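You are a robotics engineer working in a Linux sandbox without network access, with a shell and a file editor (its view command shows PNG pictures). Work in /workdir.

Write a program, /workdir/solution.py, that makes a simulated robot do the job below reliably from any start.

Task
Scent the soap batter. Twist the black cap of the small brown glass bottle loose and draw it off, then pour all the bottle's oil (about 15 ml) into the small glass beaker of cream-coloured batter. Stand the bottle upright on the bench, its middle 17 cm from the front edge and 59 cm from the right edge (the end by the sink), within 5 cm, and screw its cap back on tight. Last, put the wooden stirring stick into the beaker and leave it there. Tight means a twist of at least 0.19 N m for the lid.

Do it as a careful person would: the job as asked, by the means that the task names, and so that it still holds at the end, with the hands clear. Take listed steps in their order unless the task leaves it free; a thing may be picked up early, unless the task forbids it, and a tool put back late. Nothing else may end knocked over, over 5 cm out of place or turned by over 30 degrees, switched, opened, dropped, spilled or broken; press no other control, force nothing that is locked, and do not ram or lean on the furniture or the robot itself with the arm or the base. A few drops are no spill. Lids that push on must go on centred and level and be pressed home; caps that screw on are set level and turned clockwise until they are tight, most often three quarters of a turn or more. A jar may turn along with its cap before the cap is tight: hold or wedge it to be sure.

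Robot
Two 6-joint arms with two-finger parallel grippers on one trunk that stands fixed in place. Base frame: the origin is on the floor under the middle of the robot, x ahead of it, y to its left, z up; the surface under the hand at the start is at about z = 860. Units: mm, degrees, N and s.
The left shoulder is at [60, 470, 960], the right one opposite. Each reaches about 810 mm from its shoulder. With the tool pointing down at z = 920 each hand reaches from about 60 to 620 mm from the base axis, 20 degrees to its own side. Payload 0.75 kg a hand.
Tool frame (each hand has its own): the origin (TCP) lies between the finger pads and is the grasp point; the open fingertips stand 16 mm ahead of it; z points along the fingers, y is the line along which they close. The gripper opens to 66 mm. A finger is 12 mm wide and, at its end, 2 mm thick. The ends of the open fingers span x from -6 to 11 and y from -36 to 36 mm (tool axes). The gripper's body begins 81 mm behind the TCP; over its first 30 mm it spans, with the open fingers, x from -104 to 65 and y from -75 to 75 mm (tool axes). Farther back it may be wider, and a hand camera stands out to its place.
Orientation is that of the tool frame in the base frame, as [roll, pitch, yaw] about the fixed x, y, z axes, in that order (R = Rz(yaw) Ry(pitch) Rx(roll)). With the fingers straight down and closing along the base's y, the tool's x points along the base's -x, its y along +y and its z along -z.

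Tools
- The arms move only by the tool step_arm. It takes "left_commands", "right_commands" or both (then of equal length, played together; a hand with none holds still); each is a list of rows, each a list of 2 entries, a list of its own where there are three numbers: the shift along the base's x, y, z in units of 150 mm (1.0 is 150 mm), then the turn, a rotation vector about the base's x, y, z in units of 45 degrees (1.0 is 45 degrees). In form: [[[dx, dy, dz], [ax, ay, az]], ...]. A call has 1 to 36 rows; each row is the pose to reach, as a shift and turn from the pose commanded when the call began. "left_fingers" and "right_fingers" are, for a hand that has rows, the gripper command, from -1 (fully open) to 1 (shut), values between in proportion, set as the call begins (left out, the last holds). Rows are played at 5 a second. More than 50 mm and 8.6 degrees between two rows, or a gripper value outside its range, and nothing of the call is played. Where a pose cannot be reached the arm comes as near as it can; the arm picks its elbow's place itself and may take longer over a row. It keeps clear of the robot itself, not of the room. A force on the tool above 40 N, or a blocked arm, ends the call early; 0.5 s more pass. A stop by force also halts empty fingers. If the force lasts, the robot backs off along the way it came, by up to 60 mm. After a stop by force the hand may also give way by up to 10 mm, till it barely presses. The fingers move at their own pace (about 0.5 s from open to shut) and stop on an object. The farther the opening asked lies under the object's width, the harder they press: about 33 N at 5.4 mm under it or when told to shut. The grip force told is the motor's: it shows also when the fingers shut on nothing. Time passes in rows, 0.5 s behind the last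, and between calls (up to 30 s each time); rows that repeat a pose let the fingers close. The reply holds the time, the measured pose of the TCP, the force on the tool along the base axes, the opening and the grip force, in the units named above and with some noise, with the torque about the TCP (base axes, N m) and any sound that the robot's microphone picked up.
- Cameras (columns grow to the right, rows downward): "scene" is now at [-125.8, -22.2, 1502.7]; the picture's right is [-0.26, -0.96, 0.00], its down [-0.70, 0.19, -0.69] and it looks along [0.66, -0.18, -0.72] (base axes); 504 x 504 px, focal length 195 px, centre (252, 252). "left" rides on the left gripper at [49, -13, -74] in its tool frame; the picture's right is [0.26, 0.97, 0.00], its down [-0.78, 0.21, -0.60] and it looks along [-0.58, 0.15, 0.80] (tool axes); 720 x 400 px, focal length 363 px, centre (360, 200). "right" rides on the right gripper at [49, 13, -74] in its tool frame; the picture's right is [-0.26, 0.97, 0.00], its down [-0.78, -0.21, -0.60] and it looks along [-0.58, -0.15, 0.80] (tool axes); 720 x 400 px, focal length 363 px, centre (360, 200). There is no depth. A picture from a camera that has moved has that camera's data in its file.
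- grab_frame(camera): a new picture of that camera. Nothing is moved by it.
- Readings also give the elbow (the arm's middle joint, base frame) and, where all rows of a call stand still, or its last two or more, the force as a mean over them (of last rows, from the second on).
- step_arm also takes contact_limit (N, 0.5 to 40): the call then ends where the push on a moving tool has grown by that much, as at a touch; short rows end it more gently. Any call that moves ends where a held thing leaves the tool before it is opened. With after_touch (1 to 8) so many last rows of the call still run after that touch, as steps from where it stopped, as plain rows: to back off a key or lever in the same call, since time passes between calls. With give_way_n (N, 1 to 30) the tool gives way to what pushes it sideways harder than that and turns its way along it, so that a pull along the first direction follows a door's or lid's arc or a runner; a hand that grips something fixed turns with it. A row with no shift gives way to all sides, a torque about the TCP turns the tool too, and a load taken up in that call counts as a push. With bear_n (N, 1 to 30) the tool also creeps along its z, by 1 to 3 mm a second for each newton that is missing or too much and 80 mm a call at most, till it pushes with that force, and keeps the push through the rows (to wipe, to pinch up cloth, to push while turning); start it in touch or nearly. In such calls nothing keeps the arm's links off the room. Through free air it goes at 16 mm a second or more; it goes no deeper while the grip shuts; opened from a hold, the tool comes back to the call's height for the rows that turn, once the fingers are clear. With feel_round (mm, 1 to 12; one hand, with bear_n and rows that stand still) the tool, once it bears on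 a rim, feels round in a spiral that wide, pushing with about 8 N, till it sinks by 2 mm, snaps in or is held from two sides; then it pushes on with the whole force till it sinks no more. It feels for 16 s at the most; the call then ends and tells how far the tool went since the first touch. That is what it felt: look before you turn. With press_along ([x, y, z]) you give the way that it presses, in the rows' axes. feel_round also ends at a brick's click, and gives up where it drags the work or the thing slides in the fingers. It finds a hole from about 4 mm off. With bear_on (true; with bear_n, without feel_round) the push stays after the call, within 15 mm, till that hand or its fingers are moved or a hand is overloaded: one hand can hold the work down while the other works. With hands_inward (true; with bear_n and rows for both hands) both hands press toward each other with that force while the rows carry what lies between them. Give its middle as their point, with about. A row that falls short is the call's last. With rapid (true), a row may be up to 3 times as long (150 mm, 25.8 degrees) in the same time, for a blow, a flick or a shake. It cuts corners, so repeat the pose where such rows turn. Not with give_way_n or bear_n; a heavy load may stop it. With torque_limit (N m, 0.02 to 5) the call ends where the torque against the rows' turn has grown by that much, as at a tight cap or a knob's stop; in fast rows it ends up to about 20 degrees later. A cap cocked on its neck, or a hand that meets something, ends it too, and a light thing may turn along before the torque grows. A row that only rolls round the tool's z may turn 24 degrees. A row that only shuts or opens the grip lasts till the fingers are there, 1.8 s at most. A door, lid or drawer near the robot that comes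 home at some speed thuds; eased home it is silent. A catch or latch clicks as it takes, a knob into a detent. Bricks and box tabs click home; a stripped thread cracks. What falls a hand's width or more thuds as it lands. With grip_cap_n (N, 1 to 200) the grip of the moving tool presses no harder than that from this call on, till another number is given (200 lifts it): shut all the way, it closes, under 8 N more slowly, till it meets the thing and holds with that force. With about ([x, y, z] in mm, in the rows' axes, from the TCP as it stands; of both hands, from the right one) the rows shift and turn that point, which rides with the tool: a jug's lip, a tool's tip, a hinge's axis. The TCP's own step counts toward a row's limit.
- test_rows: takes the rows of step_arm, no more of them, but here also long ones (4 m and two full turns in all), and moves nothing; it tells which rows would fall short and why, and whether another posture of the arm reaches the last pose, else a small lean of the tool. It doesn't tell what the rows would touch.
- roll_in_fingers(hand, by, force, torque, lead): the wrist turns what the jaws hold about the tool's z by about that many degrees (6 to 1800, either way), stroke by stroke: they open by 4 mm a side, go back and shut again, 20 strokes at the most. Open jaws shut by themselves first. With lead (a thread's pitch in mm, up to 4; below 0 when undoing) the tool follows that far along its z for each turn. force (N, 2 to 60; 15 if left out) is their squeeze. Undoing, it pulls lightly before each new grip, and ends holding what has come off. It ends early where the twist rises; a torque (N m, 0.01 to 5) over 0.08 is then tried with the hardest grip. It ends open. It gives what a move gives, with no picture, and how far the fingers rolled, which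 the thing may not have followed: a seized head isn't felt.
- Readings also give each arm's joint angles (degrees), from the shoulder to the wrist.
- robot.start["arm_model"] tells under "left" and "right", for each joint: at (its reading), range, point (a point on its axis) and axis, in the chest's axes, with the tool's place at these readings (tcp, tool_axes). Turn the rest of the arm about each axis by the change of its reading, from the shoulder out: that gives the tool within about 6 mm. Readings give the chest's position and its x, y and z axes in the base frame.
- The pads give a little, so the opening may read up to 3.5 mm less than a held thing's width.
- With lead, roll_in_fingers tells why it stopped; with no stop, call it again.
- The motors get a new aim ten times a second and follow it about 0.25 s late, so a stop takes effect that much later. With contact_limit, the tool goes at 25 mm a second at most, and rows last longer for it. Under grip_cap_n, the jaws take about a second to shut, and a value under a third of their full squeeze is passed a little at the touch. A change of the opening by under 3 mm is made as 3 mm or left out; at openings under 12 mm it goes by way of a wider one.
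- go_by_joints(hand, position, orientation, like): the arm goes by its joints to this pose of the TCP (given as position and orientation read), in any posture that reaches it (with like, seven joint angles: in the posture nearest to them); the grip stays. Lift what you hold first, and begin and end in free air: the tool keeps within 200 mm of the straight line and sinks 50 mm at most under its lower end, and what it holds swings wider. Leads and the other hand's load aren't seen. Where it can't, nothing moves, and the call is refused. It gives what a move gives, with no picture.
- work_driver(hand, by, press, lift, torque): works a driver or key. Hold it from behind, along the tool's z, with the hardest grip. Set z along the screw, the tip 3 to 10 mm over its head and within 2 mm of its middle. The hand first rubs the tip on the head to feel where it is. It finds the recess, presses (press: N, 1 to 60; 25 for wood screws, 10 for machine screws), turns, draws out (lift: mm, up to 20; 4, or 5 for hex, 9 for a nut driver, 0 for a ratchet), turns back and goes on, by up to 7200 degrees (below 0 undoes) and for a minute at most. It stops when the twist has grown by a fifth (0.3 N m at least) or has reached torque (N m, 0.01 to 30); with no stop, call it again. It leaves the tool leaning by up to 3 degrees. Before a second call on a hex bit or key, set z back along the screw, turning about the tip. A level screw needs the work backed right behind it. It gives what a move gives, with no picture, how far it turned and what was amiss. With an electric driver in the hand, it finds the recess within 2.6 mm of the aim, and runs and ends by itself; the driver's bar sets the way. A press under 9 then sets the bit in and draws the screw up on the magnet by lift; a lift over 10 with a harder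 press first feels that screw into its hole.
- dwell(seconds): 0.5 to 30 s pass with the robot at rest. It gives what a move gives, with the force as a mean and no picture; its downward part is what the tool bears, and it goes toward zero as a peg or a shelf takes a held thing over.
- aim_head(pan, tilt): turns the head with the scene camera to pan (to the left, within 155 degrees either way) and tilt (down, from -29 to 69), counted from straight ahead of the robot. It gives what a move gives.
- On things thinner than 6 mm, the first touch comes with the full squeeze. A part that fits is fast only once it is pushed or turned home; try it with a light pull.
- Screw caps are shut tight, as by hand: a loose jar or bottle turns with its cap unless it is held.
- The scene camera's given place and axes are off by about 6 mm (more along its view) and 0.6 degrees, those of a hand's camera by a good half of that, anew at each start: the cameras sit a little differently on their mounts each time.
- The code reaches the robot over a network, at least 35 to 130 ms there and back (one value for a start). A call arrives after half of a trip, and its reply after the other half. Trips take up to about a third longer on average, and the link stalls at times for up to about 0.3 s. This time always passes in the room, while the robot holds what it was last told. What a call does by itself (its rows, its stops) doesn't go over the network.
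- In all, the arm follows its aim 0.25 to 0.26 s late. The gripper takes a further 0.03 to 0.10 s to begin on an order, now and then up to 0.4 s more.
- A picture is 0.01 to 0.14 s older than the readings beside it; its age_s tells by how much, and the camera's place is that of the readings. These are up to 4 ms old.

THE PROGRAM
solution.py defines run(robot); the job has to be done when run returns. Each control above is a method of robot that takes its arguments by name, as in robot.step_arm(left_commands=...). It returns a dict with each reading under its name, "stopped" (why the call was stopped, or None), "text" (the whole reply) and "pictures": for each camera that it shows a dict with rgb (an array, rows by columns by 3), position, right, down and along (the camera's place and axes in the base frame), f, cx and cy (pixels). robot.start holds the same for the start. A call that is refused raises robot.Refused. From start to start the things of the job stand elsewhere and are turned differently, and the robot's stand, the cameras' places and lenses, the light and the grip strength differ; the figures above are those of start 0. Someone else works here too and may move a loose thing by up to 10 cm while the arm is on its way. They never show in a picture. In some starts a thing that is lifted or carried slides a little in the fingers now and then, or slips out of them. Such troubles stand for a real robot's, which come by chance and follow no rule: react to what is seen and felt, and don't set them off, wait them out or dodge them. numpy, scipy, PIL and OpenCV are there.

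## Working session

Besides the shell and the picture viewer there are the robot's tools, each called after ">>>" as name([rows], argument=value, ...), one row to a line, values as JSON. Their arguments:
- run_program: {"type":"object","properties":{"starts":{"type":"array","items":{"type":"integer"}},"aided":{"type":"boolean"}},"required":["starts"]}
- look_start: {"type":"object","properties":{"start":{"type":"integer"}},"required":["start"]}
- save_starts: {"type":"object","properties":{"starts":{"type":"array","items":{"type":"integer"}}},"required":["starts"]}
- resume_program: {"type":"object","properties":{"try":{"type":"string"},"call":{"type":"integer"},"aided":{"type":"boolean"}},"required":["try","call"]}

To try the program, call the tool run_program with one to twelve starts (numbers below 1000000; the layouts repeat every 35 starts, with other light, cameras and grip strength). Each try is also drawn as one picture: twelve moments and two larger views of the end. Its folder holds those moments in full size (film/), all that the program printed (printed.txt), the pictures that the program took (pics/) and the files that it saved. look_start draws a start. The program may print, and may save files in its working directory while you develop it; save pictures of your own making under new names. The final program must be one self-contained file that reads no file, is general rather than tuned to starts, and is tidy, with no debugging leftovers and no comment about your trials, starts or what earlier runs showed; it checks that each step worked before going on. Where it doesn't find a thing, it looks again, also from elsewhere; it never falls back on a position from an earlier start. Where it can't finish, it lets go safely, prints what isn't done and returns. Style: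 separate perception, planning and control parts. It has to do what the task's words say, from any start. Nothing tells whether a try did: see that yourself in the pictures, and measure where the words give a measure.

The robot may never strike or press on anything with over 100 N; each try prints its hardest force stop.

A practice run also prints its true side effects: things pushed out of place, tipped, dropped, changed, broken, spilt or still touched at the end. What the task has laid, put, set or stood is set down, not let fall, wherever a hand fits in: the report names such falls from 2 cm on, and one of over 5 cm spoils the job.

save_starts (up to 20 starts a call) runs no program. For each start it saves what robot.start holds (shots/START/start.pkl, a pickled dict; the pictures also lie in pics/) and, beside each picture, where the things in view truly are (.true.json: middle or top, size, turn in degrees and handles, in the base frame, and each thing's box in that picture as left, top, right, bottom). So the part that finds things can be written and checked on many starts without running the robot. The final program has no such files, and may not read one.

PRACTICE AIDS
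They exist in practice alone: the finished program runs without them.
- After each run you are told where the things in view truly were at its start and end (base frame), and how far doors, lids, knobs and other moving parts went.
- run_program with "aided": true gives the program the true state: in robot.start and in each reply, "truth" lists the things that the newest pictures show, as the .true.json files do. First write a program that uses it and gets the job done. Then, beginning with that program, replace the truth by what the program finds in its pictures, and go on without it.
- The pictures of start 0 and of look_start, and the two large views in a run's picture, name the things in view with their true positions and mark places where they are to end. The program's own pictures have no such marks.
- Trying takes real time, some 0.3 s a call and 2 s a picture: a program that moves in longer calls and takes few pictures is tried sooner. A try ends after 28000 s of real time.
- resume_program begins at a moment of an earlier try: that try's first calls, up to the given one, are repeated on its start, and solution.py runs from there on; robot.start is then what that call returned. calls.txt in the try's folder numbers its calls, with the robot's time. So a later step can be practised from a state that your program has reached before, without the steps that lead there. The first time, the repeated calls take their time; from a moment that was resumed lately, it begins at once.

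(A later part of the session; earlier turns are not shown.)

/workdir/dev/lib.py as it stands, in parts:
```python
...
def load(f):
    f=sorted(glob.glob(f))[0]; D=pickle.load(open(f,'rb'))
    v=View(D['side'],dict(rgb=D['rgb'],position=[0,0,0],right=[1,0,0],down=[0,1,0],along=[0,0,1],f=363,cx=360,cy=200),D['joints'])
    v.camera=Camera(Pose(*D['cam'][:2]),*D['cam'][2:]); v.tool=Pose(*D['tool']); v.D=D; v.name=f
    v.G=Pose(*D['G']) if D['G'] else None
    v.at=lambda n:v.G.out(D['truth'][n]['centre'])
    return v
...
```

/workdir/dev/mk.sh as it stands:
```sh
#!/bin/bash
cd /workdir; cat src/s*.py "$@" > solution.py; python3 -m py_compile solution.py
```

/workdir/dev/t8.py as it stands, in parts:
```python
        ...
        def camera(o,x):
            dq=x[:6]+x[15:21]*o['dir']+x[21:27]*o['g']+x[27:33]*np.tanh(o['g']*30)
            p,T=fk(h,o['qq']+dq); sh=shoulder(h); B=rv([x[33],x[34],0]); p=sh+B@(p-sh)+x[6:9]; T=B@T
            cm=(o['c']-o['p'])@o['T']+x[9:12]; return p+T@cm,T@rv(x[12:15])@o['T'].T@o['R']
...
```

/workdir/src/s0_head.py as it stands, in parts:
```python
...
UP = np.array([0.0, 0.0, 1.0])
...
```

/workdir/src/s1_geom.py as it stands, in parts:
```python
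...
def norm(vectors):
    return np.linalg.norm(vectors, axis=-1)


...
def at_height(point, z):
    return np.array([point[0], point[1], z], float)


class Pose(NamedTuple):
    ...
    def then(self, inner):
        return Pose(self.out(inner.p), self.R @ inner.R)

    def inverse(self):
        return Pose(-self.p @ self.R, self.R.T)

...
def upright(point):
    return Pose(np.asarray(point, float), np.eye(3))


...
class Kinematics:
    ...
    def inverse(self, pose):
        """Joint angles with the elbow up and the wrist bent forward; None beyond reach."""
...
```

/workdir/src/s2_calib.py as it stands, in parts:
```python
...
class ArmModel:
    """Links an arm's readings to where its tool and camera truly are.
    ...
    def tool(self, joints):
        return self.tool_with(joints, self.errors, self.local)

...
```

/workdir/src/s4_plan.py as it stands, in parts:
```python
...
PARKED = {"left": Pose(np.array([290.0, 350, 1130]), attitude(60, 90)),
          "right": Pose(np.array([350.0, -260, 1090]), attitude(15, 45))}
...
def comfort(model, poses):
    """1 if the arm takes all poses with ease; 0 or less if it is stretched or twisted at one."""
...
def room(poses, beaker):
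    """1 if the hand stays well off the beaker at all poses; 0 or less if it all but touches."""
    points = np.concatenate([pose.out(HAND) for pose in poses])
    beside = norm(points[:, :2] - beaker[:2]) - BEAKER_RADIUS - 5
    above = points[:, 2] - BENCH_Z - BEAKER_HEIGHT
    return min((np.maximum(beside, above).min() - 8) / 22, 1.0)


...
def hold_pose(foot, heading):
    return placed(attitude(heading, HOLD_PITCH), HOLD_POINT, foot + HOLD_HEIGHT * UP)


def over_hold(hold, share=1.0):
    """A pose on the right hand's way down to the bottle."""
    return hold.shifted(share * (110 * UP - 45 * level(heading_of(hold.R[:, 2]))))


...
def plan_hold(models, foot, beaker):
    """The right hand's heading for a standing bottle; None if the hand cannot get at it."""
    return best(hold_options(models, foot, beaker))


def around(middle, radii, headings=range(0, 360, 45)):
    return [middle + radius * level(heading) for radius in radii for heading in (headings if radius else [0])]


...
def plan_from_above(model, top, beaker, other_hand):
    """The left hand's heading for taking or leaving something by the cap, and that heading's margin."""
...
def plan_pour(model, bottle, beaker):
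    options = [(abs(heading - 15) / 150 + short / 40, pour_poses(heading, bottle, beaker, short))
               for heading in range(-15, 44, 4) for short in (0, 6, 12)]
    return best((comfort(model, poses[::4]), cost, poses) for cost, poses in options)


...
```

>>> run_program(starts=[2012,2013,2014,2015], aided=true)

```text
start 2012: the program ran to its end; ended at 877 s after 399 calls; force stops 0; side effects: none; picture: runs/034_start2012/film.png
truly, at the start (base frame, mm): oil dropper bottle middle [380.0, 190.0, 900.0], turned -60.0 degrees; batter beaker middle [481.0, -46.0, 907.0], turned -109.0 degrees; soap bench top [725.0, 600.0, 860.0], turned -90.0 degrees; stirring stick middle [770.0, -230.0, 959.0], turned -90.0 degrees; lid middle [380.0, 190.0, 934.0], turned -60.0 degrees; soap mould middle [575.0, -100.0, 878.0], turned -90.0 degrees; kitchen scale tare button middle [574.0, 145.0, 879.0], slid to -0.0 (shut 0.0, open 2.0); rubber stamp middle [570.0, -230.0, 899.0], turned -90.0 degrees
truly, at the end (base frame, mm): oil dropper bottle middle [421.0, 121.0, 900.0], turned -59.0 degrees; batter beaker middle [481.0, -46.0, 907.0], turned -109.0 degrees; stirring stick middle [484.0, -69.0, 952.0], turned -83.0 degrees; rubber stamp middle [570.0, -230.0, 899.0], turned -90.0 degrees; lid middle [421.0, 121.0, 935.0], turned -10.0 degrees; batch card middle [580.0, -370.0, 860.0], turned -87.0 degrees; soap mould middle [575.0, -100.0, 878.0], turned -90.0 degrees; fresh calendula soap bar middle [570.0, 425.0, 872.0], turned -96.0 degrees; soap mould middle [680.0, -140.0, 878.0], turned -90.0 degrees; kitchen scale tare button middle [574.0, 145.0, 879.0], slid to -0.0 (shut 0.0, open 2.0); press lever middle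 [698.0, 480.0, 1174.0], turned to -0.0 degrees (shut 0.0, open 90.0); fresh lavender soap bar middle [575.0, 550.0, 872.0], turned -86.0 degrees
truly, parts that move: kitchen scale tare button slides from 0 (shut) to 2 (open) mm: -0 at the start, -0 to -0 on the way, -0 at the end; pink pigment pump slides from 0 (shut) to 13 (open) mm: -0 at the start, -0 to -0 on the way, -0 at the end; press lever turns from 0 (shut) to 90 (open) degrees: -0 at the start, -0 to -0 on the way, -0 at the end; press ram slides from 0 (shut) to 38 (open) mm: -0 at the start, -0 to -0 on the way, -0 at the end; left hot plate heat dial turns from 210 (shut) to 0 (open) degrees: 210 at the start, 210 to 210 on the way, 210 at the end; right hot plate heat dial turns from 210 (shut) to 0 (open) degrees: 210 at the start, 210 to 210 on the way, 210 at the end
INJECT carry_bottle 35
in hold_bottle 63: in open_bottle 63: Trouble: the bottle is not where it was.
set on in 8 calls, off [-0.7  1.4]
INJECT cocked 212
in shut_bottle 245: Trouble: the cap was cocked on the neck.
set on in 13 calls, off [-0.3  0.9]
tight 270.0 0.33 60.0
INJECT drop_stick_take_stick 357
in take_stick 361: in put_stick 361: Trouble: held thing left the tool.
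SLID put_stick 376 stick8.2 [-2.1  0.   6.8] 1.1
The job is done.
cpu 129 calls 399

start 2013: the program ran to its end; ended at 748 s after 304 calls; force stops 0; side effects: none; picture: runs/034_start2013/film.png
truly, at the start (base frame, mm): oil dropper bottle middle [330.0, 140.0, 900.0], turned -60.0 degrees; batter beaker middle [480.0, -6.0, 907.0], turned 64.0 degrees; soap bench top [675.0, 550.0, 860.0], turned -90.0 degrees; stirring stick middle [720.0, -280.0, 959.0], turned -90.0 degrees; lid middle [330.0, 140.0, 934.0], turned -60.0 degrees; kitchen scale tare button middle [524.0, 95.0, 879.0], slid to -0.0 (shut 0.0, open 2.0); soap mould middle [525.0, -150.0, 878.0], turned -90.0 degrees; rubber stamp middle [520.0, -280.0, 899.0], turned -90.0 degrees; fresh calendula soap bar middle [520.0, 375.0, 872.0], turned -96.0 degrees; kitchen scale middle [610.0, 150.0, 869.0], turned -90.0 degrees; press lever middle [648.0, 430.0, 1174.0], turned to -0.0 degrees (shut 0.0, open 90.0)
truly, at the end (base frame, mm): oil dropper bottle middle [368.0, 87.0, 900.0], turned -72.0 degrees; batter beaker middle [480.0, -6.0, 907.0], turned 64.0 degrees; soap bench top [675.0, 550.0, 860.0], turned -90.0 degrees; stirring stick middle [482.0, -26.0, 953.0], turned -75.0 degrees; rubber stamp middle [520.0, -280.0, 899.0], turned -90.0 degrees; soap mould middle [525.0, -150.0, 878.0], turned -90.0 degrees; batch card middle [530.0, -420.0, 860.0], turned -87.0 degrees; lid middle [368.0, 87.0, 935.0], turned 9.0 degrees; fresh calendula soap bar middle [520.0, 375.0, 872.0], turned -96.0 degrees; soap mould middle [630.0, -190.0, 878.0], turned -90.0 degrees; press lever middle [648.0, 430.0, 1174.0], turned to -0.0 degrees (shut 0.0, open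 90.0); fresh lavender soap bar middle [525.0, 500.0, 872.0], turned -86.0 degrees; press ram middle [660.0, 470.0, 1034.0], slid to -0.0 (shut 0.0, open 38.0); tool pot middle [720.0, -280.0, 905.0], turned -90.0 degrees; fresh juniper soap bar middle [625.0, 310.0, 872.0], turned -5.0 degrees; kitchen scale tare button middle [524.0, 95.0, 879.0], slid to -0.0 (shut 0.0, open 2.0)
truly, parts that move: kitchen scale tare button slides from 0 (shut) to 2 (open) mm: -0 at the start, -0 to -0 on the way, -0 at the end; press lever turns from 0 (shut) to 90 (open) degrees: -0 at the start, -0 to -0 on the way, -0 at the end; pink pigment pump slides from 0 (shut) to 13 (open) mm: -0 at the start, -0 to -0 on the way, -0 at the end; press ram slides from 0 (shut) to 38 (open) mm: -0 at the start, -0 to -0 on the way, -0 at the end; stirrer plate stir dial turns from 0 (shut) to 180 (open) degrees: 0 at the start, 0 to 0 on the way, 0 at the end; left hot plate heat dial turns from 210 (shut) to 0 (open) degrees: 210 at the start, 210 to 210 on the way, 210 at the end; right hot plate heat dial turns from 210 (shut) to 0 (open) degrees: 210 at the start, 210 to 210 on the way, 210 at the end
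INJECT beaker 35
SLID put_cap_aside 87 CAP [0.9 0.3 2. ] 3.3
in pour 104: Trouble: the beaker is not where it was.
INJECT cap 147
in shut_bottle 149: Trouble: the cap is not where it was.
set on in 16 calls, off [0.7 0.6]
tight 275.0 0.47 60.0
INJECT beaker2 248
SLID put_stick 261 stick8.2 [ 1.8 -0.1 13.8] 3.0
in put_stick 266: Trouble: the beaker is not where it was.
SLID put_stick 281 stick8.2 [-4.5 -0.8  4.9] 0.1
The job is done.
cpu 93 calls 304

start 2014: the program ran to its end; ended at 956 s after 377 calls; force stops 0; side effects: none; picture: runs/034_start2014/film.png
truly, at the start (base frame, mm): oil dropper bottle middle [330.0, 190.0, 900.0], turned -60.0 degrees; batter beaker middle [426.0, -25.0, 907.0], turned -103.0 degrees; soap bench top [675.0, 600.0, 860.0], turned -90.0 degrees; stirring stick middle [720.0, -230.0, 959.0], turned -90.0 degrees; lid middle [330.0, 190.0, 934.0], turned -60.0 degrees; kitchen scale tare button middle [524.0, 145.0, 879.0], slid to -0.0 (shut 0.0, open 2.0); batch card middle [530.0, -370.0, 860.0], turned -87.0 degrees; kitchen scale middle [610.0, 200.0, 869.0], turned -90.0 degrees; rubber stamp middle [520.0, -230.0, 899.0], turned -90.0 degrees; fresh calendula soap bar middle [520.0, 425.0, 872.0], turned -96.0 degrees; press lever middle [648.0, 480.0, 1174.0], turned to -0.0 degrees (shut 0.0, open 90.0)
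truly, at the end (base frame, mm): oil dropper bottle middle [427.0, 95.0, 900.0], turned -75.0 degrees; batter beaker middle [426.0, -25.0, 907.0], turned -103.0 degrees; stirring stick middle [431.0, -48.0, 952.0], turned -88.0 degrees; rubber stamp middle [520.0, -230.0, 899.0], turned -90.0 degrees; batch card middle [530.0, -370.0, 860.0], turned -87.0 degrees; soap mould middle [525.0, -100.0, 878.0], turned -90.0 degrees; lid middle [427.0, 95.0, 935.0], turned 21.0 degrees; fresh calendula soap bar middle [520.0, 425.0, 872.0], turned -96.0 degrees; soap mould middle [630.0, -140.0, 878.0], turned -90.0 degrees; press lever middle [648.0, 480.0, 1174.0], turned to -0.0 degrees (shut 0.0, open 90.0); kitchen scale tare button middle [524.0, 145.0, 879.0], slid to -0.0 (shut 0.0, open 2.0); fresh lavender soap bar middle [525.0, 550.0, 872.0], turned -86.0 degrees; press ram middle [660.0, 520.0, 1034.0], slid to -0.0 (shut 0.0, open 38.0); tool pot middle [720.0, -230.0, 905.0], turned -90.0 degrees; fresh juniper soap bar middle [625.0, 360.0, 872.0], turned -5.0 degrees; ink pad middle [720.0, -380.0, 868.0], turned -90.0 degrees
truly, parts that move: kitchen scale tare button slides from 0 (shut) to 2 (open) mm: -0 at the start, -0 to -0 on the way, -0 at the end; press lever turns from 0 (shut) to 90 (open) degrees: -0 at the start, -0 to -0 on the way, -0 at the end; pink pigment pump slides from 0 (shut) to 13 (open) mm: -0 at the start, -0 to -0 on the way, -0 at the end; press ram slides from 0 (shut) to 38 (open) mm: -0 at the start, -0 to -0 on the way, -0 at the end; stirrer plate heat dial turns from 270 (shut) to 0 (open) degrees: 270 at the start, 270 to 270 on the way, 270 at the end; stirrer plate stir dial turns from 0 (shut) to 180 (open) degrees: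 0 at the start, 0 to 0 on the way, 0 at the end; left hot plate heat dial turns from 210 (shut) to 0 (open) degrees: 210 at the start, 210 to 210 on the way, 210 at the end; right hot plate heat dial turns from 210 (shut) to 0 (open) degrees: 210 at the start, 210 to 210 on the way, 210 at the end
INJECT beaker 35
in pour 99: Trouble: the beaker is not where it was.
INJECT cap 141
in shut_bottle 143: Trouble: the cap is not where it was.
set on in 20 calls, off [-0.3  2.1]
tight 270.0 0.39 60.0
INJECT beaker2 249
INJECT carry_after 249
SLID put_stick 286 stick8.2 [-0.2 -0.2  8.8] 2.3
in put_stick 291: Trouble: the beaker is not where it was.
SLID put_stick 304 stick8.2 [-5.1  0.3  3.6] 1.0
in bring_bottle 328: in check_bottle 328: Trouble: there is no way to get at the bottle from above.
in bring_bottle 339: in check_bottle 339: Trouble: there is no way to get at the bottle from above.
in bring_bottle 350: in check_bottle 350: Trouble: there is no way to get at the bottle from above.
in bring_bottle 361: in check_bottle 361: Trouble: there is no way to get at the bottle from above.
in bring_bottle 372: in check_bottle 372: Trouble: there is no way to get at the bottle from above.
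Not done: leave the bottle at its place.
cpu 135 calls 377

start 2015: the program ran to its end; ended at 818 s after 332 calls; force stops 0; side effects: none; picture: runs/034_start2015/film.png
truly, at the start (base frame, mm): oil dropper bottle middle [330.0, 90.0, 900.0], turned -60.0 degrees; batter beaker middle [412.0, -75.0, 907.0], turned -143.0 degrees; soap bench top [675.0, 500.0, 860.0], turned -90.0 degrees; stirring stick middle [720.0, -330.0, 959.0], turned -90.0 degrees; lid middle [330.0, 90.0, 934.0], turned -60.0 degrees; kitchen scale tare button middle [524.0, 45.0, 879.0], slid to -0.0 (shut 0.0, open 2.0); soap mould middle [525.0, -200.0, 878.0], turned -90.0 degrees; rubber stamp middle [520.0, -330.0, 899.0], turned -90.0 degrees; kitchen scale middle [610.0, 100.0, 869.0], turned -90.0 degrees; fresh calendula soap bar middle [520.0, 325.0, 872.0], turned -96.0 degrees
truly, at the end (base frame, mm): oil dropper bottle middle [351.0, 40.0, 900.0], turned -73.0 degrees; batter beaker middle [412.0, -75.0, 907.0], turned -143.0 degrees; soap bench top [675.0, 500.0, 860.0], turned -90.0 degrees; stirring stick middle [415.0, -97.0, 953.0], turned -97.0 degrees; rubber stamp middle [520.0, -330.0, 899.0], turned -90.0 degrees; soap mould middle [525.0, -200.0, 878.0], turned -90.0 degrees; lid middle [351.0, 40.0, 935.0], turned 30.0 degrees; fresh calendula soap bar middle [520.0, 325.0, 872.0], turned -96.0 degrees; soap mould middle [630.0, -240.0, 878.0], turned -90.0 degrees; batch card middle [530.0, -470.0, 860.0], turned -87.0 degrees; fresh lavender soap bar middle [525.0, 450.0, 872.0], turned -86.0 degrees; press lever middle [648.0, 380.0, 1174.0], turned to -0.0 degrees (shut 0.0, open 90.0); press ram middle [660.0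, 420.0, 1034.0], slid to -0.0 (shut 0.0, open 38.0); kitchen scale tare button middle [524.0, 45.0, 879.0], slid to -0.0 (shut 0.0, open 2.0); tool pot middle [720.0, -330.0, 905.0], turned -90.0 degrees; fresh juniper soap bar middle [625.0, 260.0, 872.0], turned -5.0 degrees
truly, parts that move: kitchen scale tare button slides from 0 (shut) to 2 (open) mm: -0 at the start, -0 to -0 on the way, -0 at the end; press lever turns from 0 (shut) to 90 (open) degrees: -0 at the start, -0 to -0 on the way, -0 at the end; press ram slides from 0 (shut) to 38 (open) mm: -0 at the start, -0 to -0 on the way, -0 at the end; pink pigment pump slides from 0 (shut) to 13 (open) mm: -0 at the start, -0 to -0 on the way, -0 at the end; left hot plate heat dial turns from 210 (shut) to 0 (open) degrees: 210 at the start, 210 to 210 on the way, 210 at the end; right hot plate heat dial turns from 210 (shut) to 0 (open) degrees: 210 at the start, 210 to 210 on the way, 210 at the end
INJECT carry_bottle 35
INJECT beaker 63
in hold_bottle 65: in open_bottle 65: Trouble: the bottle is not where it was.
in pour 140: Trouble: the beaker is not where it was.
INJECT cap 181
in shut_bottle 183: Trouble: the cap is not where it was.
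MOVED shut_bottle 202 soap flake [555.0, 522.0, 861.0] [565.0, 565.0, 861.0]
MOVED shut_bottle 203 soap flake [565.0, 565.0, 861.0] [555.0, 522.0, 861.0]
MOVED shut_bottle 203 soap flake [555.0, 522.0, 861.0] [565.0, 565.0, 861.0]
set on in 13 calls, off [0.5 0.6]
tight 270.0 0.37 60.0
INJECT beaker2 280
SLID put_stick 291 stick8.2 [ 5.   0.2 14.7] 4.5
in put_stick 296: Trouble: the beaker is not where it was.
SLID put_stick 309 stick8.2 [ 0.5 -0.1 -1.9] 0.9
SLID put_stick 315 stick8.2 [-4.2  0.1  3.1] 0.6
The job is done.
cpu 115 calls 332
```

```bash
cd /workdir/dev && cat > u32.py <<'E'
from lib import *
v=load('/workdir/runs/034_start2012/v003*'); mount=v.tool.inverse().then(v.camera.pose)
models={s:ArmModel(s,mount) for s in ('left','right')}
tot={}
for l in range(35):
    f=glob.glob(f'/workdir/shots/{l}/**/*scene*.true.json',recursive=True)[0]; T={t['name']:t for t in json.load(open(f))}
    b=at_height(T['oil dropper bottle']['centre'],860); k=at_height(T['batter beaker']['centre'],860); sc=T.get('kitchen scale')
    s=''
    for g in around(b,(60,100),range(0,360,30)):
        if norm(g-k)<60 or g[0]<b[0]-110: c='.'
        elif plan_hold(models,g,k) is not None: c='o'
        elif plan_from_above(models['left'],g+83*UP,k,PARKED['right']): c='L'
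        elif any(min(comfort(models['right'],w),room(w,k))>0 for w in ([over_hold(hold_pose(g,h),x) for x in (0,.2,.4,.6,1)] for h in range(-10,80,5))): c='R'
        else: c='X'
        s+=c; tot[c]=tot.get(c,0)+1
    p=''
    for g in around(k,(60,100),range(0,360,30)):
        bt=hold_pose(np.zeros(3),0).inverse().then(upright([0,0,0]))
        c='.' if norm(g-b)<60 else 'o' if plan_pour(models['right'],bt,g) is not None else 'X'
        p+=c; tot['k'+c]=tot.get('k'+c,0)+1
    print(l,b[:2],k[:2],s[:12],s[12:],' ',p[:12],p[12:],flush=True)
print(tot)
E
timeout 560 python3 u32.py
```

```text
Traceback (most recent call last):
  File "/workdir/dev/u32.py", line 6, in <module>
    f=glob.glob(f'/workdir/shots/{l}/**/*scene*.true.json',recursive=True)[0]; T={t['name']:t for t in json.load(open(f))}
                                                                                  ~^^^^^^^^
TypeError: string indices must be integers, not 'str'
```

```bash
cd /workdir/dev && ls ../shots/0 ../shots | head -60 | tr '\n' ' '; python3 - <<'E'
import json,glob
for l in (0,1,17):
  f=glob.glob(f'/workdir/shots/{l}/**/*scene*.true.json',recursive=True)[0]; d=json.load(open(f)); print(f,type(d),str(d)[:200])
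E
```

```text
../shots: 0 1 10 11 12 13 14 15 16 17 18 19 2 20 21 22 23 24 25 26 27 28 29 3 30 31 32 33 34 4 5 6 7 8 9  ../shots/0: pics start.pkl /workdir/shots/0/pics/000_scene.true.json <class 'dict'> {'time_s': 0.0, 'things': [{'name': 'oil dropper bottle', 'centre': [330.0, 140.0, 900.0], 'size': [32.0, 32.0, 80.0], 'yaw': -60.0, 'tilt': 0, 'foot_top_z': [860.0, 940.0], 'box': [170, 283, 182, 297
/workdir/shots/1/pics/000_scene.true.json <class 'dict'> {'time_s': 0.0, 'things': [{'name': 'oil dropper bottle', 'centre': [330.0, 140.0, 900.0], 'size': [32.0, 32.0, 80.0], 'yaw': -60.0, 'tilt': 0, 'foot_top_z': [860.0, 940.0], 'box': [149, 311, 163, 326
/workdir/shots/17/pics/000_scene.true.json <class 'dict'> {'time_s': 0.0, 'things': [{'name': 'oil dropper bottle', 'centre': [380.0, 190.0, 900.0], 'size': [32.0, 32.0, 80.0], 'yaw': -60.0, 'tilt': 0, 'foot_top_z': [860.0, 940.0], 'box': [171, 266, 182, 280
```

```bash
cd /workdir/dev && sed -i "s/f=glob.glob(f'\/workdir\/shots\/{l}\/\*\*\/\*scene\*.true.json',recursive=True)\[0\]; T={t\['name'\]:t for t in json.load(open(f))}/T={t['name']:t for f in glob.glob(f'\/workdir\/shots\/{l}\/pics\/*.true.json') for t in json.load(open(f))['things']}/" u32.py && timeout 560 python3 u32.py
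```

```text
0 [330. 140.] [485. -28.] oooooooooooo ooLooooooooo   oooooooooooo oooooooooooo
1 [330. 140.] [574.   3.] oooooooooooo ooLooooooooo   oooooooooooo XXXXoooooooo
2 [330. 140.] [530.  -3.] oooooooooooo ooLooooooooo   oooooooooooo oooooooooooo
3 [330. 140.] [442. -26.] oooooooooooo ooLooooooooo   oooooooooooo oooooooooooo
4 [330. 140.] [433. -15.] oooooooooooo ooLooooooooo   oooooooooooo oooooooooooo
5 [330. 140.] [504. -39.] oooooooooooo ooLooooooooo   oooooooooooo oooooooooooo
6 [330. 190.] [566.  55.] ooLLoooooooo oLLLLooooooo   XXXXoooooooo XXXXXooooooo
7 [330. 140.] [570. -33.] oooooooooooo ooLooooooooo   oooooooooooo oXXooooooooo
8 [330. 140.] [396. -17.] oooooooooooo ooLoooooooXX   oooooooooooo oooooooooooo
9 [330. 140.] [454.  -7.] oooooooooooo ooLooooooooo   oooooooooooo oooooooooooo
10 [330. 140.] [557.   2.] oooooooooooo ooLooooooooo   oooooooooooo oXXooooooooo
11 [330. 140.] [425. -36.] oooooooooooo ooLooooooooo   oooooooooooo oooooooooooo
12 [330. 190.] [405. -28.] ooLLoooooooo oLLLLooooooo   oooooooooooo oooooooooooo
13 [330. 140.] [570.   0.] oooooooooooo ooLooooooooo   oooooooooooo XXXXoooooooo
14 [380. 190.] [613.  46.] oLLLLooooooo LLLLLooooooo   XXXXXooooooX XXXXXooooooX
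15 [380. 140.] [544. -40.] oooooooooooo oLLLooooooRR   oooooooooooo oooooooooooo
16 [330. 140.] [450. -31.] oooooooooooo ooLooooooooo   oooooooooooo oooooooooooo
17 [380. 190.] [481. -46.] oLLLLooooooo LLLLLooooooo   oooooooooooo oooooooooooo
18 [330. 140.] [480.  -6.] oooooooooooo ooLooooooooo   oooooooooooo oooooooooooo
19 [330. 190.] [426. -25.] ooLLoooooooo oLLLLooooooo   oooooooooooo oooooooooooo
20 [330.  90.] [412. -75.] oooooooooooo oooooooooRRR   oooooooooooo oooooooooooo
21 [330. 140.] [530. -13.] oooooooooooo ooLooooooooo   oooooooooooo oooooooooooo
22 [330. 140.] [509. -20.] oooooooooooo ooLooooooooo   oooooooooooo oooooooooooo
23 [330. 140.] [500. -13.] oooooooooooo ooLooooooooo   oooooooooooo oooooooooooo
24 [330. 140.] [431. -35.] oooooooooooo ooLooooooooo   oooooooooooo oooooooooooo
25 [330. 140.] [414. -30.] oooooooooooo ooLooooooooo   oooooooooooo oooooooooooo
26 [330. 140.] [540.  -6.] oooooooooooo ooLooooooooo   oooooooooooo oooooooooooo
27 [330. 140.] [498.  -4.] oooooooooooo ooLooooooooo   oooooooooooo oooooooooooo
28 [330. 190.] [485.  19.] ooLLoooooooo oLLLLooooooo   oooooooooooo oooooooooooo
29 [330. 140.] [445. -35.] oooooooooooo ooLooooooooo   oooooooooooo oooooooooooo
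30 [330.  90.] [534. -49.] oooooooooooo oooooooooRRR   oooooooooooo oooooooooooo
31 [330. 140.] [433. -94.] oooooooooooo ooLooooooooo   oooooooooooo oooooooooooo
32 [330. 140.] [419. -37.] oooooooooooo ooLooooooooo   oooooooooooo oooooooooooo
33 [330.  90.] [498. -53.] oooooooooooo oooooooooRRR   oooooooooooo oooooooooooo
34 [330. 140.] [542.   1.] oooooooooooo ooLooooooooo   oooooooooooo oXXooooooooo
{'o': 757, 'L': 70, 'ko': 805, 'kX': 35, 'X': 2, 'R': 11}
```

```bash
cd /workdir && dev/mk.sh && cp solution.py old/solution_v2_clean.py && wc -l solution.py && awk 'length>120{print FILENAME": "FNR}' solution.py; grep -nE "open\(|pickle|truth|import os|sys\.|LOG|INJECT|debug|TODO|start [0-9]|trial[s]? (showed|run)" solution.py; grep -n "print(" solution.py; python3 -m pyflakes solution.py 2>&1 | head; grep -n "^# =====" solution.py
```

```text
1684 solution.py
1671:            print(f"Trouble: {trouble}.")
1681:            print("Not done:", "; ".join(steps) + ".")
1684:    print("The job is done.")
python3.13: No module named pyflakes
36:# ======================================================================== geometry
188:# ======================================================================== perception: cameras
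493:# ======================================================================== perception: things
715:# ======================================================================== planning
923:# ======================================================================== control
1124:# ======================================================================== looking for things
1199:# ======================================================================== the job
```

>>> run_program(starts=[3001,3012,3023,3034,3045,3056])

```text
start 3001: the program ran to its end; ended at 533 s after 239 calls; force stops 0; side effects: none; picture: runs/035_start3001/film.png
truly, at the start (base frame, mm): oil dropper bottle middle [330.0, 140.0, 900.0], turned -60.0 degrees; batter beaker middle [540.0, -6.0, 907.0], turned 169.0 degrees; soap bench top [675.0, 550.0, 860.0], turned -90.0 degrees; stirring stick middle [720.0, -280.0, 959.0], turned -90.0 degrees; lid middle [330.0, 140.0, 934.0], turned -60.0 degrees; soap mould middle [525.0, -150.0, 878.0], turned -90.0 degrees; kitchen scale tare button middle [524.0, 95.0, 879.0], slid to -0.0 (shut 0.0, open 2.0); rubber stamp middle [520.0, -280.0, 899.0], turned -90.0 degrees
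truly, at the end (base frame, mm): oil dropper bottle middle [373.0, 87.0, 900.0], turned -59.0 degrees; batter beaker middle [540.0, -6.0, 907.0], turned 169.0 degrees; soap bench top [675.0, 550.0, 860.0], turned -90.0 degrees; stirring stick middle [545.0, -26.0, 952.0], turned -91.0 degrees; rubber stamp middle [520.0, -280.0, 899.0], turned -90.0 degrees; soap mould middle [525.0, -150.0, 878.0], turned -90.0 degrees; batch card middle [530.0, -420.0, 860.0], turned -87.0 degrees; lid middle [373.0, 87.0, 935.0], turned 20.0 degrees; fresh calendula soap bar middle [520.0, 375.0, 872.0], turned -96.0 degrees; soap mould middle [630.0, -190.0, 878.0], turned -90.0 degrees; press lever middle [648.0, 430.0, 1174.0], turned to -0.0 degrees (shut 0.0, open 90.0); fresh lavender soap bar middle [525.0, 500.0, 872.0], turned -86.0 degrees; press ram middle [660.0, 470.0, 1034.0], slid to -0.0 (shut 0.0, open 38.0); tool pot middle [720.0, -280.0, 905.0], turned -90.0 degrees; fresh juniper soap bar middle [625.0, 310.0, 872.0], turned -5.0 degrees; kitchen scale tare button middle [524.0, 95.0, 879.0], slid to -0.0 (shut 0.0, open 2.0)
truly, parts that move: kitchen scale tare button slides from 0 (shut) to 2 (open) mm: -0 at the start, -0 to -0 on the way, -0 at the end; pink pigment pump slides from 0 (shut) to 13 (open) mm: -0 at the start, -0 to -0 on the way, -0 at the end; press lever turns from 0 (shut) to 90 (open) degrees: -0 at the start, -0 to -0 on the way, -0 at the end; press ram slides from 0 (shut) to 38 (open) mm: -0 at the start, -0 to -0 on the way, -0 at the end; stirrer plate stir dial turns from 0 (shut) to 180 (open) degrees: 0 at the start, 0 to 0 on the way, 0 at the end; left hot plate heat dial turns from 210 (shut) to 0 (open) degrees: 210 at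 the start, 210 to 210 on the way, 210 at the end; right hot plate heat dial turns from 210 (shut) to 0 (open) degrees: 210 at the start, 210 to 210 on the way, 210 at the end
The job is done.

start 3012: the program ran to its end; ended at 530 s after 239 calls; force stops 0; side effects: none; picture: runs/035_start3012/film.png
truly, at the start (base frame, mm): oil dropper bottle middle [330.0, 140.0, 900.0], turned -60.0 degrees; batter beaker middle [530.0, -3.0, 907.0], turned -15.0 degrees; soap bench top [675.0, 550.0, 860.0], turned -90.0 degrees; stirring stick middle [720.0, -280.0, 959.0], turned -90.0 degrees; lid middle [330.0, 140.0, 934.0], turned -60.0 degrees; kitchen scale tare button middle [524.0, 95.0, 879.0], slid to -0.0 (shut 0.0, open 2.0); soap mould middle [525.0, -150.0, 878.0], turned -90.0 degrees; rubber stamp middle [520.0, -280.0, 899.0], turned -90.0 degrees; kitchen scale middle [610.0, 150.0, 869.0], turned -90.0 degrees
truly, at the end (base frame, mm): oil dropper bottle middle [371.0, 77.0, 900.0], turned -59.0 degrees; batter beaker middle [530.0, -3.0, 907.0], turned -15.0 degrees; soap bench top [675.0, 550.0, 860.0], turned -90.0 degrees; stirring stick middle [537.0, -23.0, 952.0], turned -82.0 degrees; rubber stamp middle [520.0, -280.0, 899.0], turned -90.0 degrees; soap mould middle [525.0, -150.0, 878.0], turned -90.0 degrees; batch card middle [530.0, -420.0, 860.0], turned -87.0 degrees; lid middle [371.0, 77.0, 935.0], turned 32.0 degrees; fresh calendula soap bar middle [520.0, 375.0, 872.0], turned -96.0 degrees; soap mould middle [630.0, -190.0, 878.0], turned -90.0 degrees; press lever middle [648.0, 430.0, 1174.0], turned to -0.0 degrees (shut 0.0, open 90.0); fresh lavender soap bar middle [525.0, 500.0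, 872.0], turned -86.0 degrees; press ram middle [660.0, 470.0, 1034.0], slid to -0.0 (shut 0.0, open 38.0); tool pot middle [720.0, -280.0, 905.0], turned -90.0 degrees; fresh juniper soap bar middle [625.0, 310.0, 872.0], turned -5.0 degrees; kitchen scale tare button middle [524.0, 95.0, 879.0], slid to -0.0 (shut 0.0, open 2.0)
truly, parts that move: kitchen scale tare button slides from 0 (shut) to 2 (open) mm: -0 at the start, -0 to -0 on the way, -0 at the end; pink pigment pump slides from 0 (shut) to 13 (open) mm: -0 at the start, -0 to -0 on the way, -0 at the end; press lever turns from 0 (shut) to 90 (open) degrees: -0 at the start, -0 to -0 on the way, -0 at the end; press ram slides from 0 (shut) to 38 (open) mm: -0 at the start, -0 to -0 on the way, -0 at the end; left hot plate heat dial turns from 210 (shut) to 0 (open) degrees: 210 at the start, 210 to 210 on the way, 210 at the end; right hot plate heat dial turns from 210 (shut) to 0 (open) degrees: 210 at the start, 210 to 210 on the way, 210 at the end
The job is done.

start 3023: the program ran to its end; ended at 584 s after 266 calls; force stops 0; side effects: none; picture: runs/035_start3023/film.png
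truly, at the start (base frame, mm): oil dropper bottle middle [330.0, 140.0, 900.0], turned -60.0 degrees; batter beaker middle [570.0, 0.0, 907.0], turned -96.0 degrees; soap bench top [675.0, 550.0, 860.0], turned -90.0 degrees; stirring stick middle [720.0, -280.0, 959.0], turned -90.0 degrees; lid middle [330.0, 140.0, 934.0], turned -60.0 degrees; soap mould middle [525.0, -150.0, 878.0], turned -90.0 degrees; kitchen scale tare button middle [524.0, 95.0, 879.0], slid to -0.0 (shut 0.0, open 2.0); rubber stamp middle [520.0, -280.0, 899.0], turned -90.0 degrees
truly, at the end (base frame, mm): oil dropper bottle middle [371.0, 76.0, 900.0], turned -46.0 degrees; batter beaker middle [570.0, 0.0, 907.0], turned -96.0 degrees; soap bench top [675.0, 550.0, 860.0], turned -90.0 degrees; stirring stick middle [578.0, -22.0, 952.0], turned -88.0 degrees; rubber stamp middle [520.0, -280.0, 899.0], turned -90.0 degrees; soap mould middle [525.0, -150.0, 878.0], turned -90.0 degrees; batch card middle [530.0, -420.0, 860.0], turned -87.0 degrees; fresh calendula soap bar middle [520.0, 375.0, 872.0], turned -96.0 degrees; lid middle [371.0, 76.0, 935.0], turned 15.0 degrees; soap mould middle [630.0, -190.0, 878.0], turned -90.0 degrees; press lever middle [648.0, 430.0, 1174.0], turned to -0.0 degrees (shut 0.0, open 90.0); fresh lavender soap bar middle [525.0, 500.0, 872.0], turned -86.0 degrees; press ram middle [660.0, 470.0, 1034.0], slid to -0.0 (shut 0.0, open 38.0); tool pot middle [720.0, -280.0, 905.0], turned -90.0 degrees; fresh juniper soap bar middle [625.0, 310.0, 872.0], turned -5.0 degrees; kitchen scale tare button middle [524.0, 95.0, 879.0], slid to -0.0 (shut 0.0, open 2.0)
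truly, parts that move: kitchen scale tare button slides from 0 (shut) to 2 (open) mm: -0 at the start, -0 to -0 on the way, -0 at the end; pink pigment pump slides from 0 (shut) to 13 (open) mm: -0 at the start, -0 to -0 on the way, -0 at the end; press ram slides from 0 (shut) to 38 (open) mm: -0 at the start, -0 to -0 on the way, -0 at the end; stirrer plate stir dial turns from 0 (shut) to 180 (open) degrees: 0 at the start, 0 to 0 on the way, 0 at the end; left hot plate heat dial turns from 210 (shut) to 0 (open) degrees: 210 at the start, 210 to 210 on the way, 210 at the end; right hot plate heat dial turns from 210 (shut) to 0 (open) degrees: 210 at the start, 210 to 210 on the way, 210 at the end; press lever turns from 0 (shut) to 90 (open) degrees: -0 at the start, -0 to -0 on the way, -0 at the end
The job is done.

start 3034: the program ran to its end; ended at 523 s after 227 calls; force stops 0; side effects: none; picture: runs/035_start3034/film.png
truly, at the start (base frame, mm): oil dropper bottle middle [330.0, 140.0, 900.0], turned -60.0 degrees; batter beaker middle [431.0, -35.0, 907.0], turned -131.0 degrees; soap bench top [675.0, 550.0, 860.0], turned -90.0 degrees; stirring stick middle [720.0, -280.0, 959.0], turned -90.0 degrees; lid middle [330.0, 140.0, 934.0], turned -60.0 degrees; kitchen scale tare button middle [524.0, 95.0, 879.0], slid to -0.0 (shut 0.0, open 2.0); soap mould middle [525.0, -150.0, 878.0], turned -90.0 degrees; rubber stamp middle [520.0, -280.0, 899.0], turned -90.0 degrees
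truly, at the end (base frame, mm): oil dropper bottle middle [373.0, 87.0, 900.0], turned -59.0 degrees; batter beaker middle [431.0, -35.0, 907.0], turned -131.0 degrees; soap bench top [675.0, 550.0, 860.0], turned -90.0 degrees; stirring stick middle [435.0, -57.0, 952.0], turned -86.0 degrees; rubber stamp middle [520.0, -280.0, 899.0], turned -90.0 degrees; soap mould middle [525.0, -150.0, 878.0], turned -90.0 degrees; batch card middle [530.0, -420.0, 860.0], turned -87.0 degrees; lid middle [373.0, 87.0, 935.0], turned 18.0 degrees; fresh calendula soap bar middle [520.0, 375.0, 872.0], turned -96.0 degrees; soap mould middle [630.0, -190.0, 878.0], turned -90.0 degrees; press lever middle [648.0, 430.0, 1174.0], turned to -0.0 degrees (shut 0.0, open 90.0); fresh lavender soap bar middle [525.0, 500.0, 872.0], turned -86.0 degrees; press ram middle [660.0, 470.0, 1034.0], slid to -0.0 (shut 0.0, open 38.0); tool pot middle [720.0, -280.0, 905.0], turned -90.0 degrees; fresh juniper soap bar middle [625.0, 310.0, 872.0], turned -5.0 degrees; kitchen scale tare button middle [524.0, 95.0, 879.0], slid to -0.0 (shut 0.0, open 2.0)
truly, parts that move: kitchen scale tare button slides from 0 (shut) to 2 (open) mm: -0 at the start, -0 to -0 on the way, -0 at the end; pink pigment pump slides from 0 (shut) to 13 (open) mm: -0 at the start, -0 to -0 on the way, -0 at the end; press ram slides from 0 (shut) to 38 (open) mm: -0 at the start, -0 to -0 on the way, -0 at the end; stirrer plate stir dial turns from 0 (shut) to 180 (open) degrees: 0 at the start, 0 to 0 on the way, 0 at the end; left hot plate heat dial turns from 210 (shut) to 0 (open) degrees: 210 at the start, 210 to 210 on the way, 210 at the end; right hot plate heat dial turns from 210 (shut) to 0 (open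) degrees: 210 at the start, 210 to 210 on the way, 210 at the end; press lever turns from 0 (shut) to 90 (open) degrees: -0 at the start, -0 to -0 on the way, -0 at the end
The job is done.

start 3045: the program ran to its end; ended at 565 s after 246 calls; force stops 0; side effects: none; picture: runs/035_start3045/film.png
truly, at the start (base frame, mm): oil dropper bottle middle [330.0, 140.0, 900.0], turned -60.0 degrees; batter beaker middle [485.0, -27.0, 907.0], turned 55.0 degrees; soap bench top [675.0, 550.0, 860.0], turned -90.0 degrees; stirring stick middle [720.0, -280.0, 959.0], turned -90.0 degrees; lid middle [330.0, 140.0, 934.0], turned -60.0 degrees; kitchen scale tare button middle [524.0, 95.0, 879.0], slid to -0.0 (shut 0.0, open 2.0); soap mould middle [525.0, -150.0, 878.0], turned -90.0 degrees; rubber stamp middle [520.0, -280.0, 899.0], turned -90.0 degrees; kitchen scale middle [610.0, 150.0, 869.0], turned -90.0 degrees
truly, at the end (base frame, mm): oil dropper bottle middle [372.0, 73.0, 900.0], turned -59.0 degrees; batter beaker middle [485.0, -27.0, 907.0], turned 55.0 degrees; soap bench top [675.0, 550.0, 860.0], turned -90.0 degrees; stirring stick middle [487.0, -47.0, 952.0], turned -77.0 degrees; rubber stamp middle [520.0, -280.0, 899.0], turned -90.0 degrees; soap mould middle [525.0, -150.0, 878.0], turned -90.0 degrees; batch card middle [530.0, -420.0, 860.0], turned -87.0 degrees; fresh calendula soap bar middle [520.0, 375.0, 872.0], turned -96.0 degrees; lid middle [372.0, 73.0, 935.0], turned 37.0 degrees; soap mould middle [630.0, -190.0, 878.0], turned -90.0 degrees; press lever middle [648.0, 430.0, 1174.0], turned to -0.0 degrees (shut 0.0, open 90.0); fresh lavender soap bar middle [525.0, 500.0,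 872.0], turned -86.0 degrees; press ram middle [660.0, 470.0, 1034.0], slid to -0.0 (shut 0.0, open 38.0); tool pot middle [720.0, -280.0, 905.0], turned -90.0 degrees; fresh juniper soap bar middle [625.0, 310.0, 872.0], turned -5.0 degrees; kitchen scale tare button middle [524.0, 95.0, 879.0], slid to -0.0 (shut 0.0, open 2.0)
truly, parts that move: kitchen scale tare button slides from 0 (shut) to 2 (open) mm: -0 at the start, -0 to -0 on the way, -0 at the end; pink pigment pump slides from 0 (shut) to 13 (open) mm: -0 at the start, -0 to -0 on the way, -0 at the end; press lever turns from 0 (shut) to 90 (open) degrees: -0 at the start, -0 to -0 on the way, -0 at the end; press ram slides from 0 (shut) to 38 (open) mm: -0 at the start, -0 to -0 on the way, -0 at the end; left hot plate heat dial turns from 210 (shut) to 0 (open) degrees: 210 at the start, 210 to 210 on the way, 210 at the end; right hot plate heat dial turns from 210 (shut) to 0 (open) degrees: 210 at the start, 210 to 210 on the way, 210 at the end
The job is done.

start 3056: the program ran to its end; ended at 541 s after 233 calls; force stops 0; side effects: none; picture: runs/035_start3056/film.png
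truly, at the start (base frame, mm): oil dropper bottle middle [330.0, 140.0, 900.0], turned -60.0 degrees; batter beaker middle [425.0, -36.0, 907.0], turned -48.0 degrees; soap bench top [675.0, 550.0, 860.0], turned -90.0 degrees; stirring stick middle [720.0, -280.0, 959.0], turned -90.0 degrees; lid middle [330.0, 140.0, 934.0], turned -60.0 degrees; kitchen scale tare button middle [524.0, 95.0, 879.0], slid to -0.0 (shut 0.0, open 2.0); soap mould middle [525.0, -150.0, 878.0], turned -90.0 degrees; rubber stamp middle [520.0, -280.0, 899.0], turned -90.0 degrees; kitchen scale middle [610.0, 150.0, 869.0], turned -90.0 degrees
truly, at the end (base frame, mm): oil dropper bottle middle [367.0, 75.0, 900.0], turned -60.0 degrees; batter beaker middle [425.0, -36.0, 907.0], turned -48.0 degrees; soap bench top [675.0, 550.0, 860.0], turned -90.0 degrees; stirring stick middle [430.0, -58.0, 953.0], turned -65.0 degrees; rubber stamp middle [520.0, -280.0, 899.0], turned -90.0 degrees; soap mould middle [525.0, -150.0, 878.0], turned -90.0 degrees; batch card middle [530.0, -420.0, 860.0], turned -87.0 degrees; fresh calendula soap bar middle [520.0, 375.0, 872.0], turned -96.0 degrees; lid middle [367.0, 75.0, 935.0], turned 11.0 degrees; soap mould middle [630.0, -190.0, 878.0], turned -90.0 degrees; press lever middle [648.0, 430.0, 1174.0], turned to -0.0 degrees (shut 0.0, open 90.0); fresh lavender soap bar middle [525.0, 500.0, 872.0], turned -86.0 degrees; press ram middle [660.0, 470.0, 1034.0], slid to -0.0 (shut 0.0, open 38.0); tool pot middle [720.0, -280.0, 905.0], turned -90.0 degrees; fresh juniper soap bar middle [625.0, 310.0, 872.0], turned -5.0 degrees; kitchen scale tare button middle [524.0, 95.0, 879.0], slid to -0.0 (shut 0.0, open 2.0)
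truly, parts that move: kitchen scale tare button slides from 0 (shut) to 2 (open) mm: -0 at the start, -0 to -0 on the way, -0 at the end; pink pigment pump slides from 0 (shut) to 13 (open) mm: -0 at the start, -0 to -0 on the way, -0 at the end; press lever turns from 0 (shut) to 90 (open) degrees: -0 at the start, -0 to -0 on the way, -0 at the end; press ram slides from 0 (shut) to 38 (open) mm: -0 at the start, -0 to -0 on the way, -0 at the end; left hot plate heat dial turns from 210 (shut) to 0 (open) degrees: 210 at the start, 210 to 210 on the way, 210 at the end; right hot plate heat dial turns from 210 (shut) to 0 (open) degrees: 210 at the start, 210 to 210 on the way, 210 at the end
The job is done.
```

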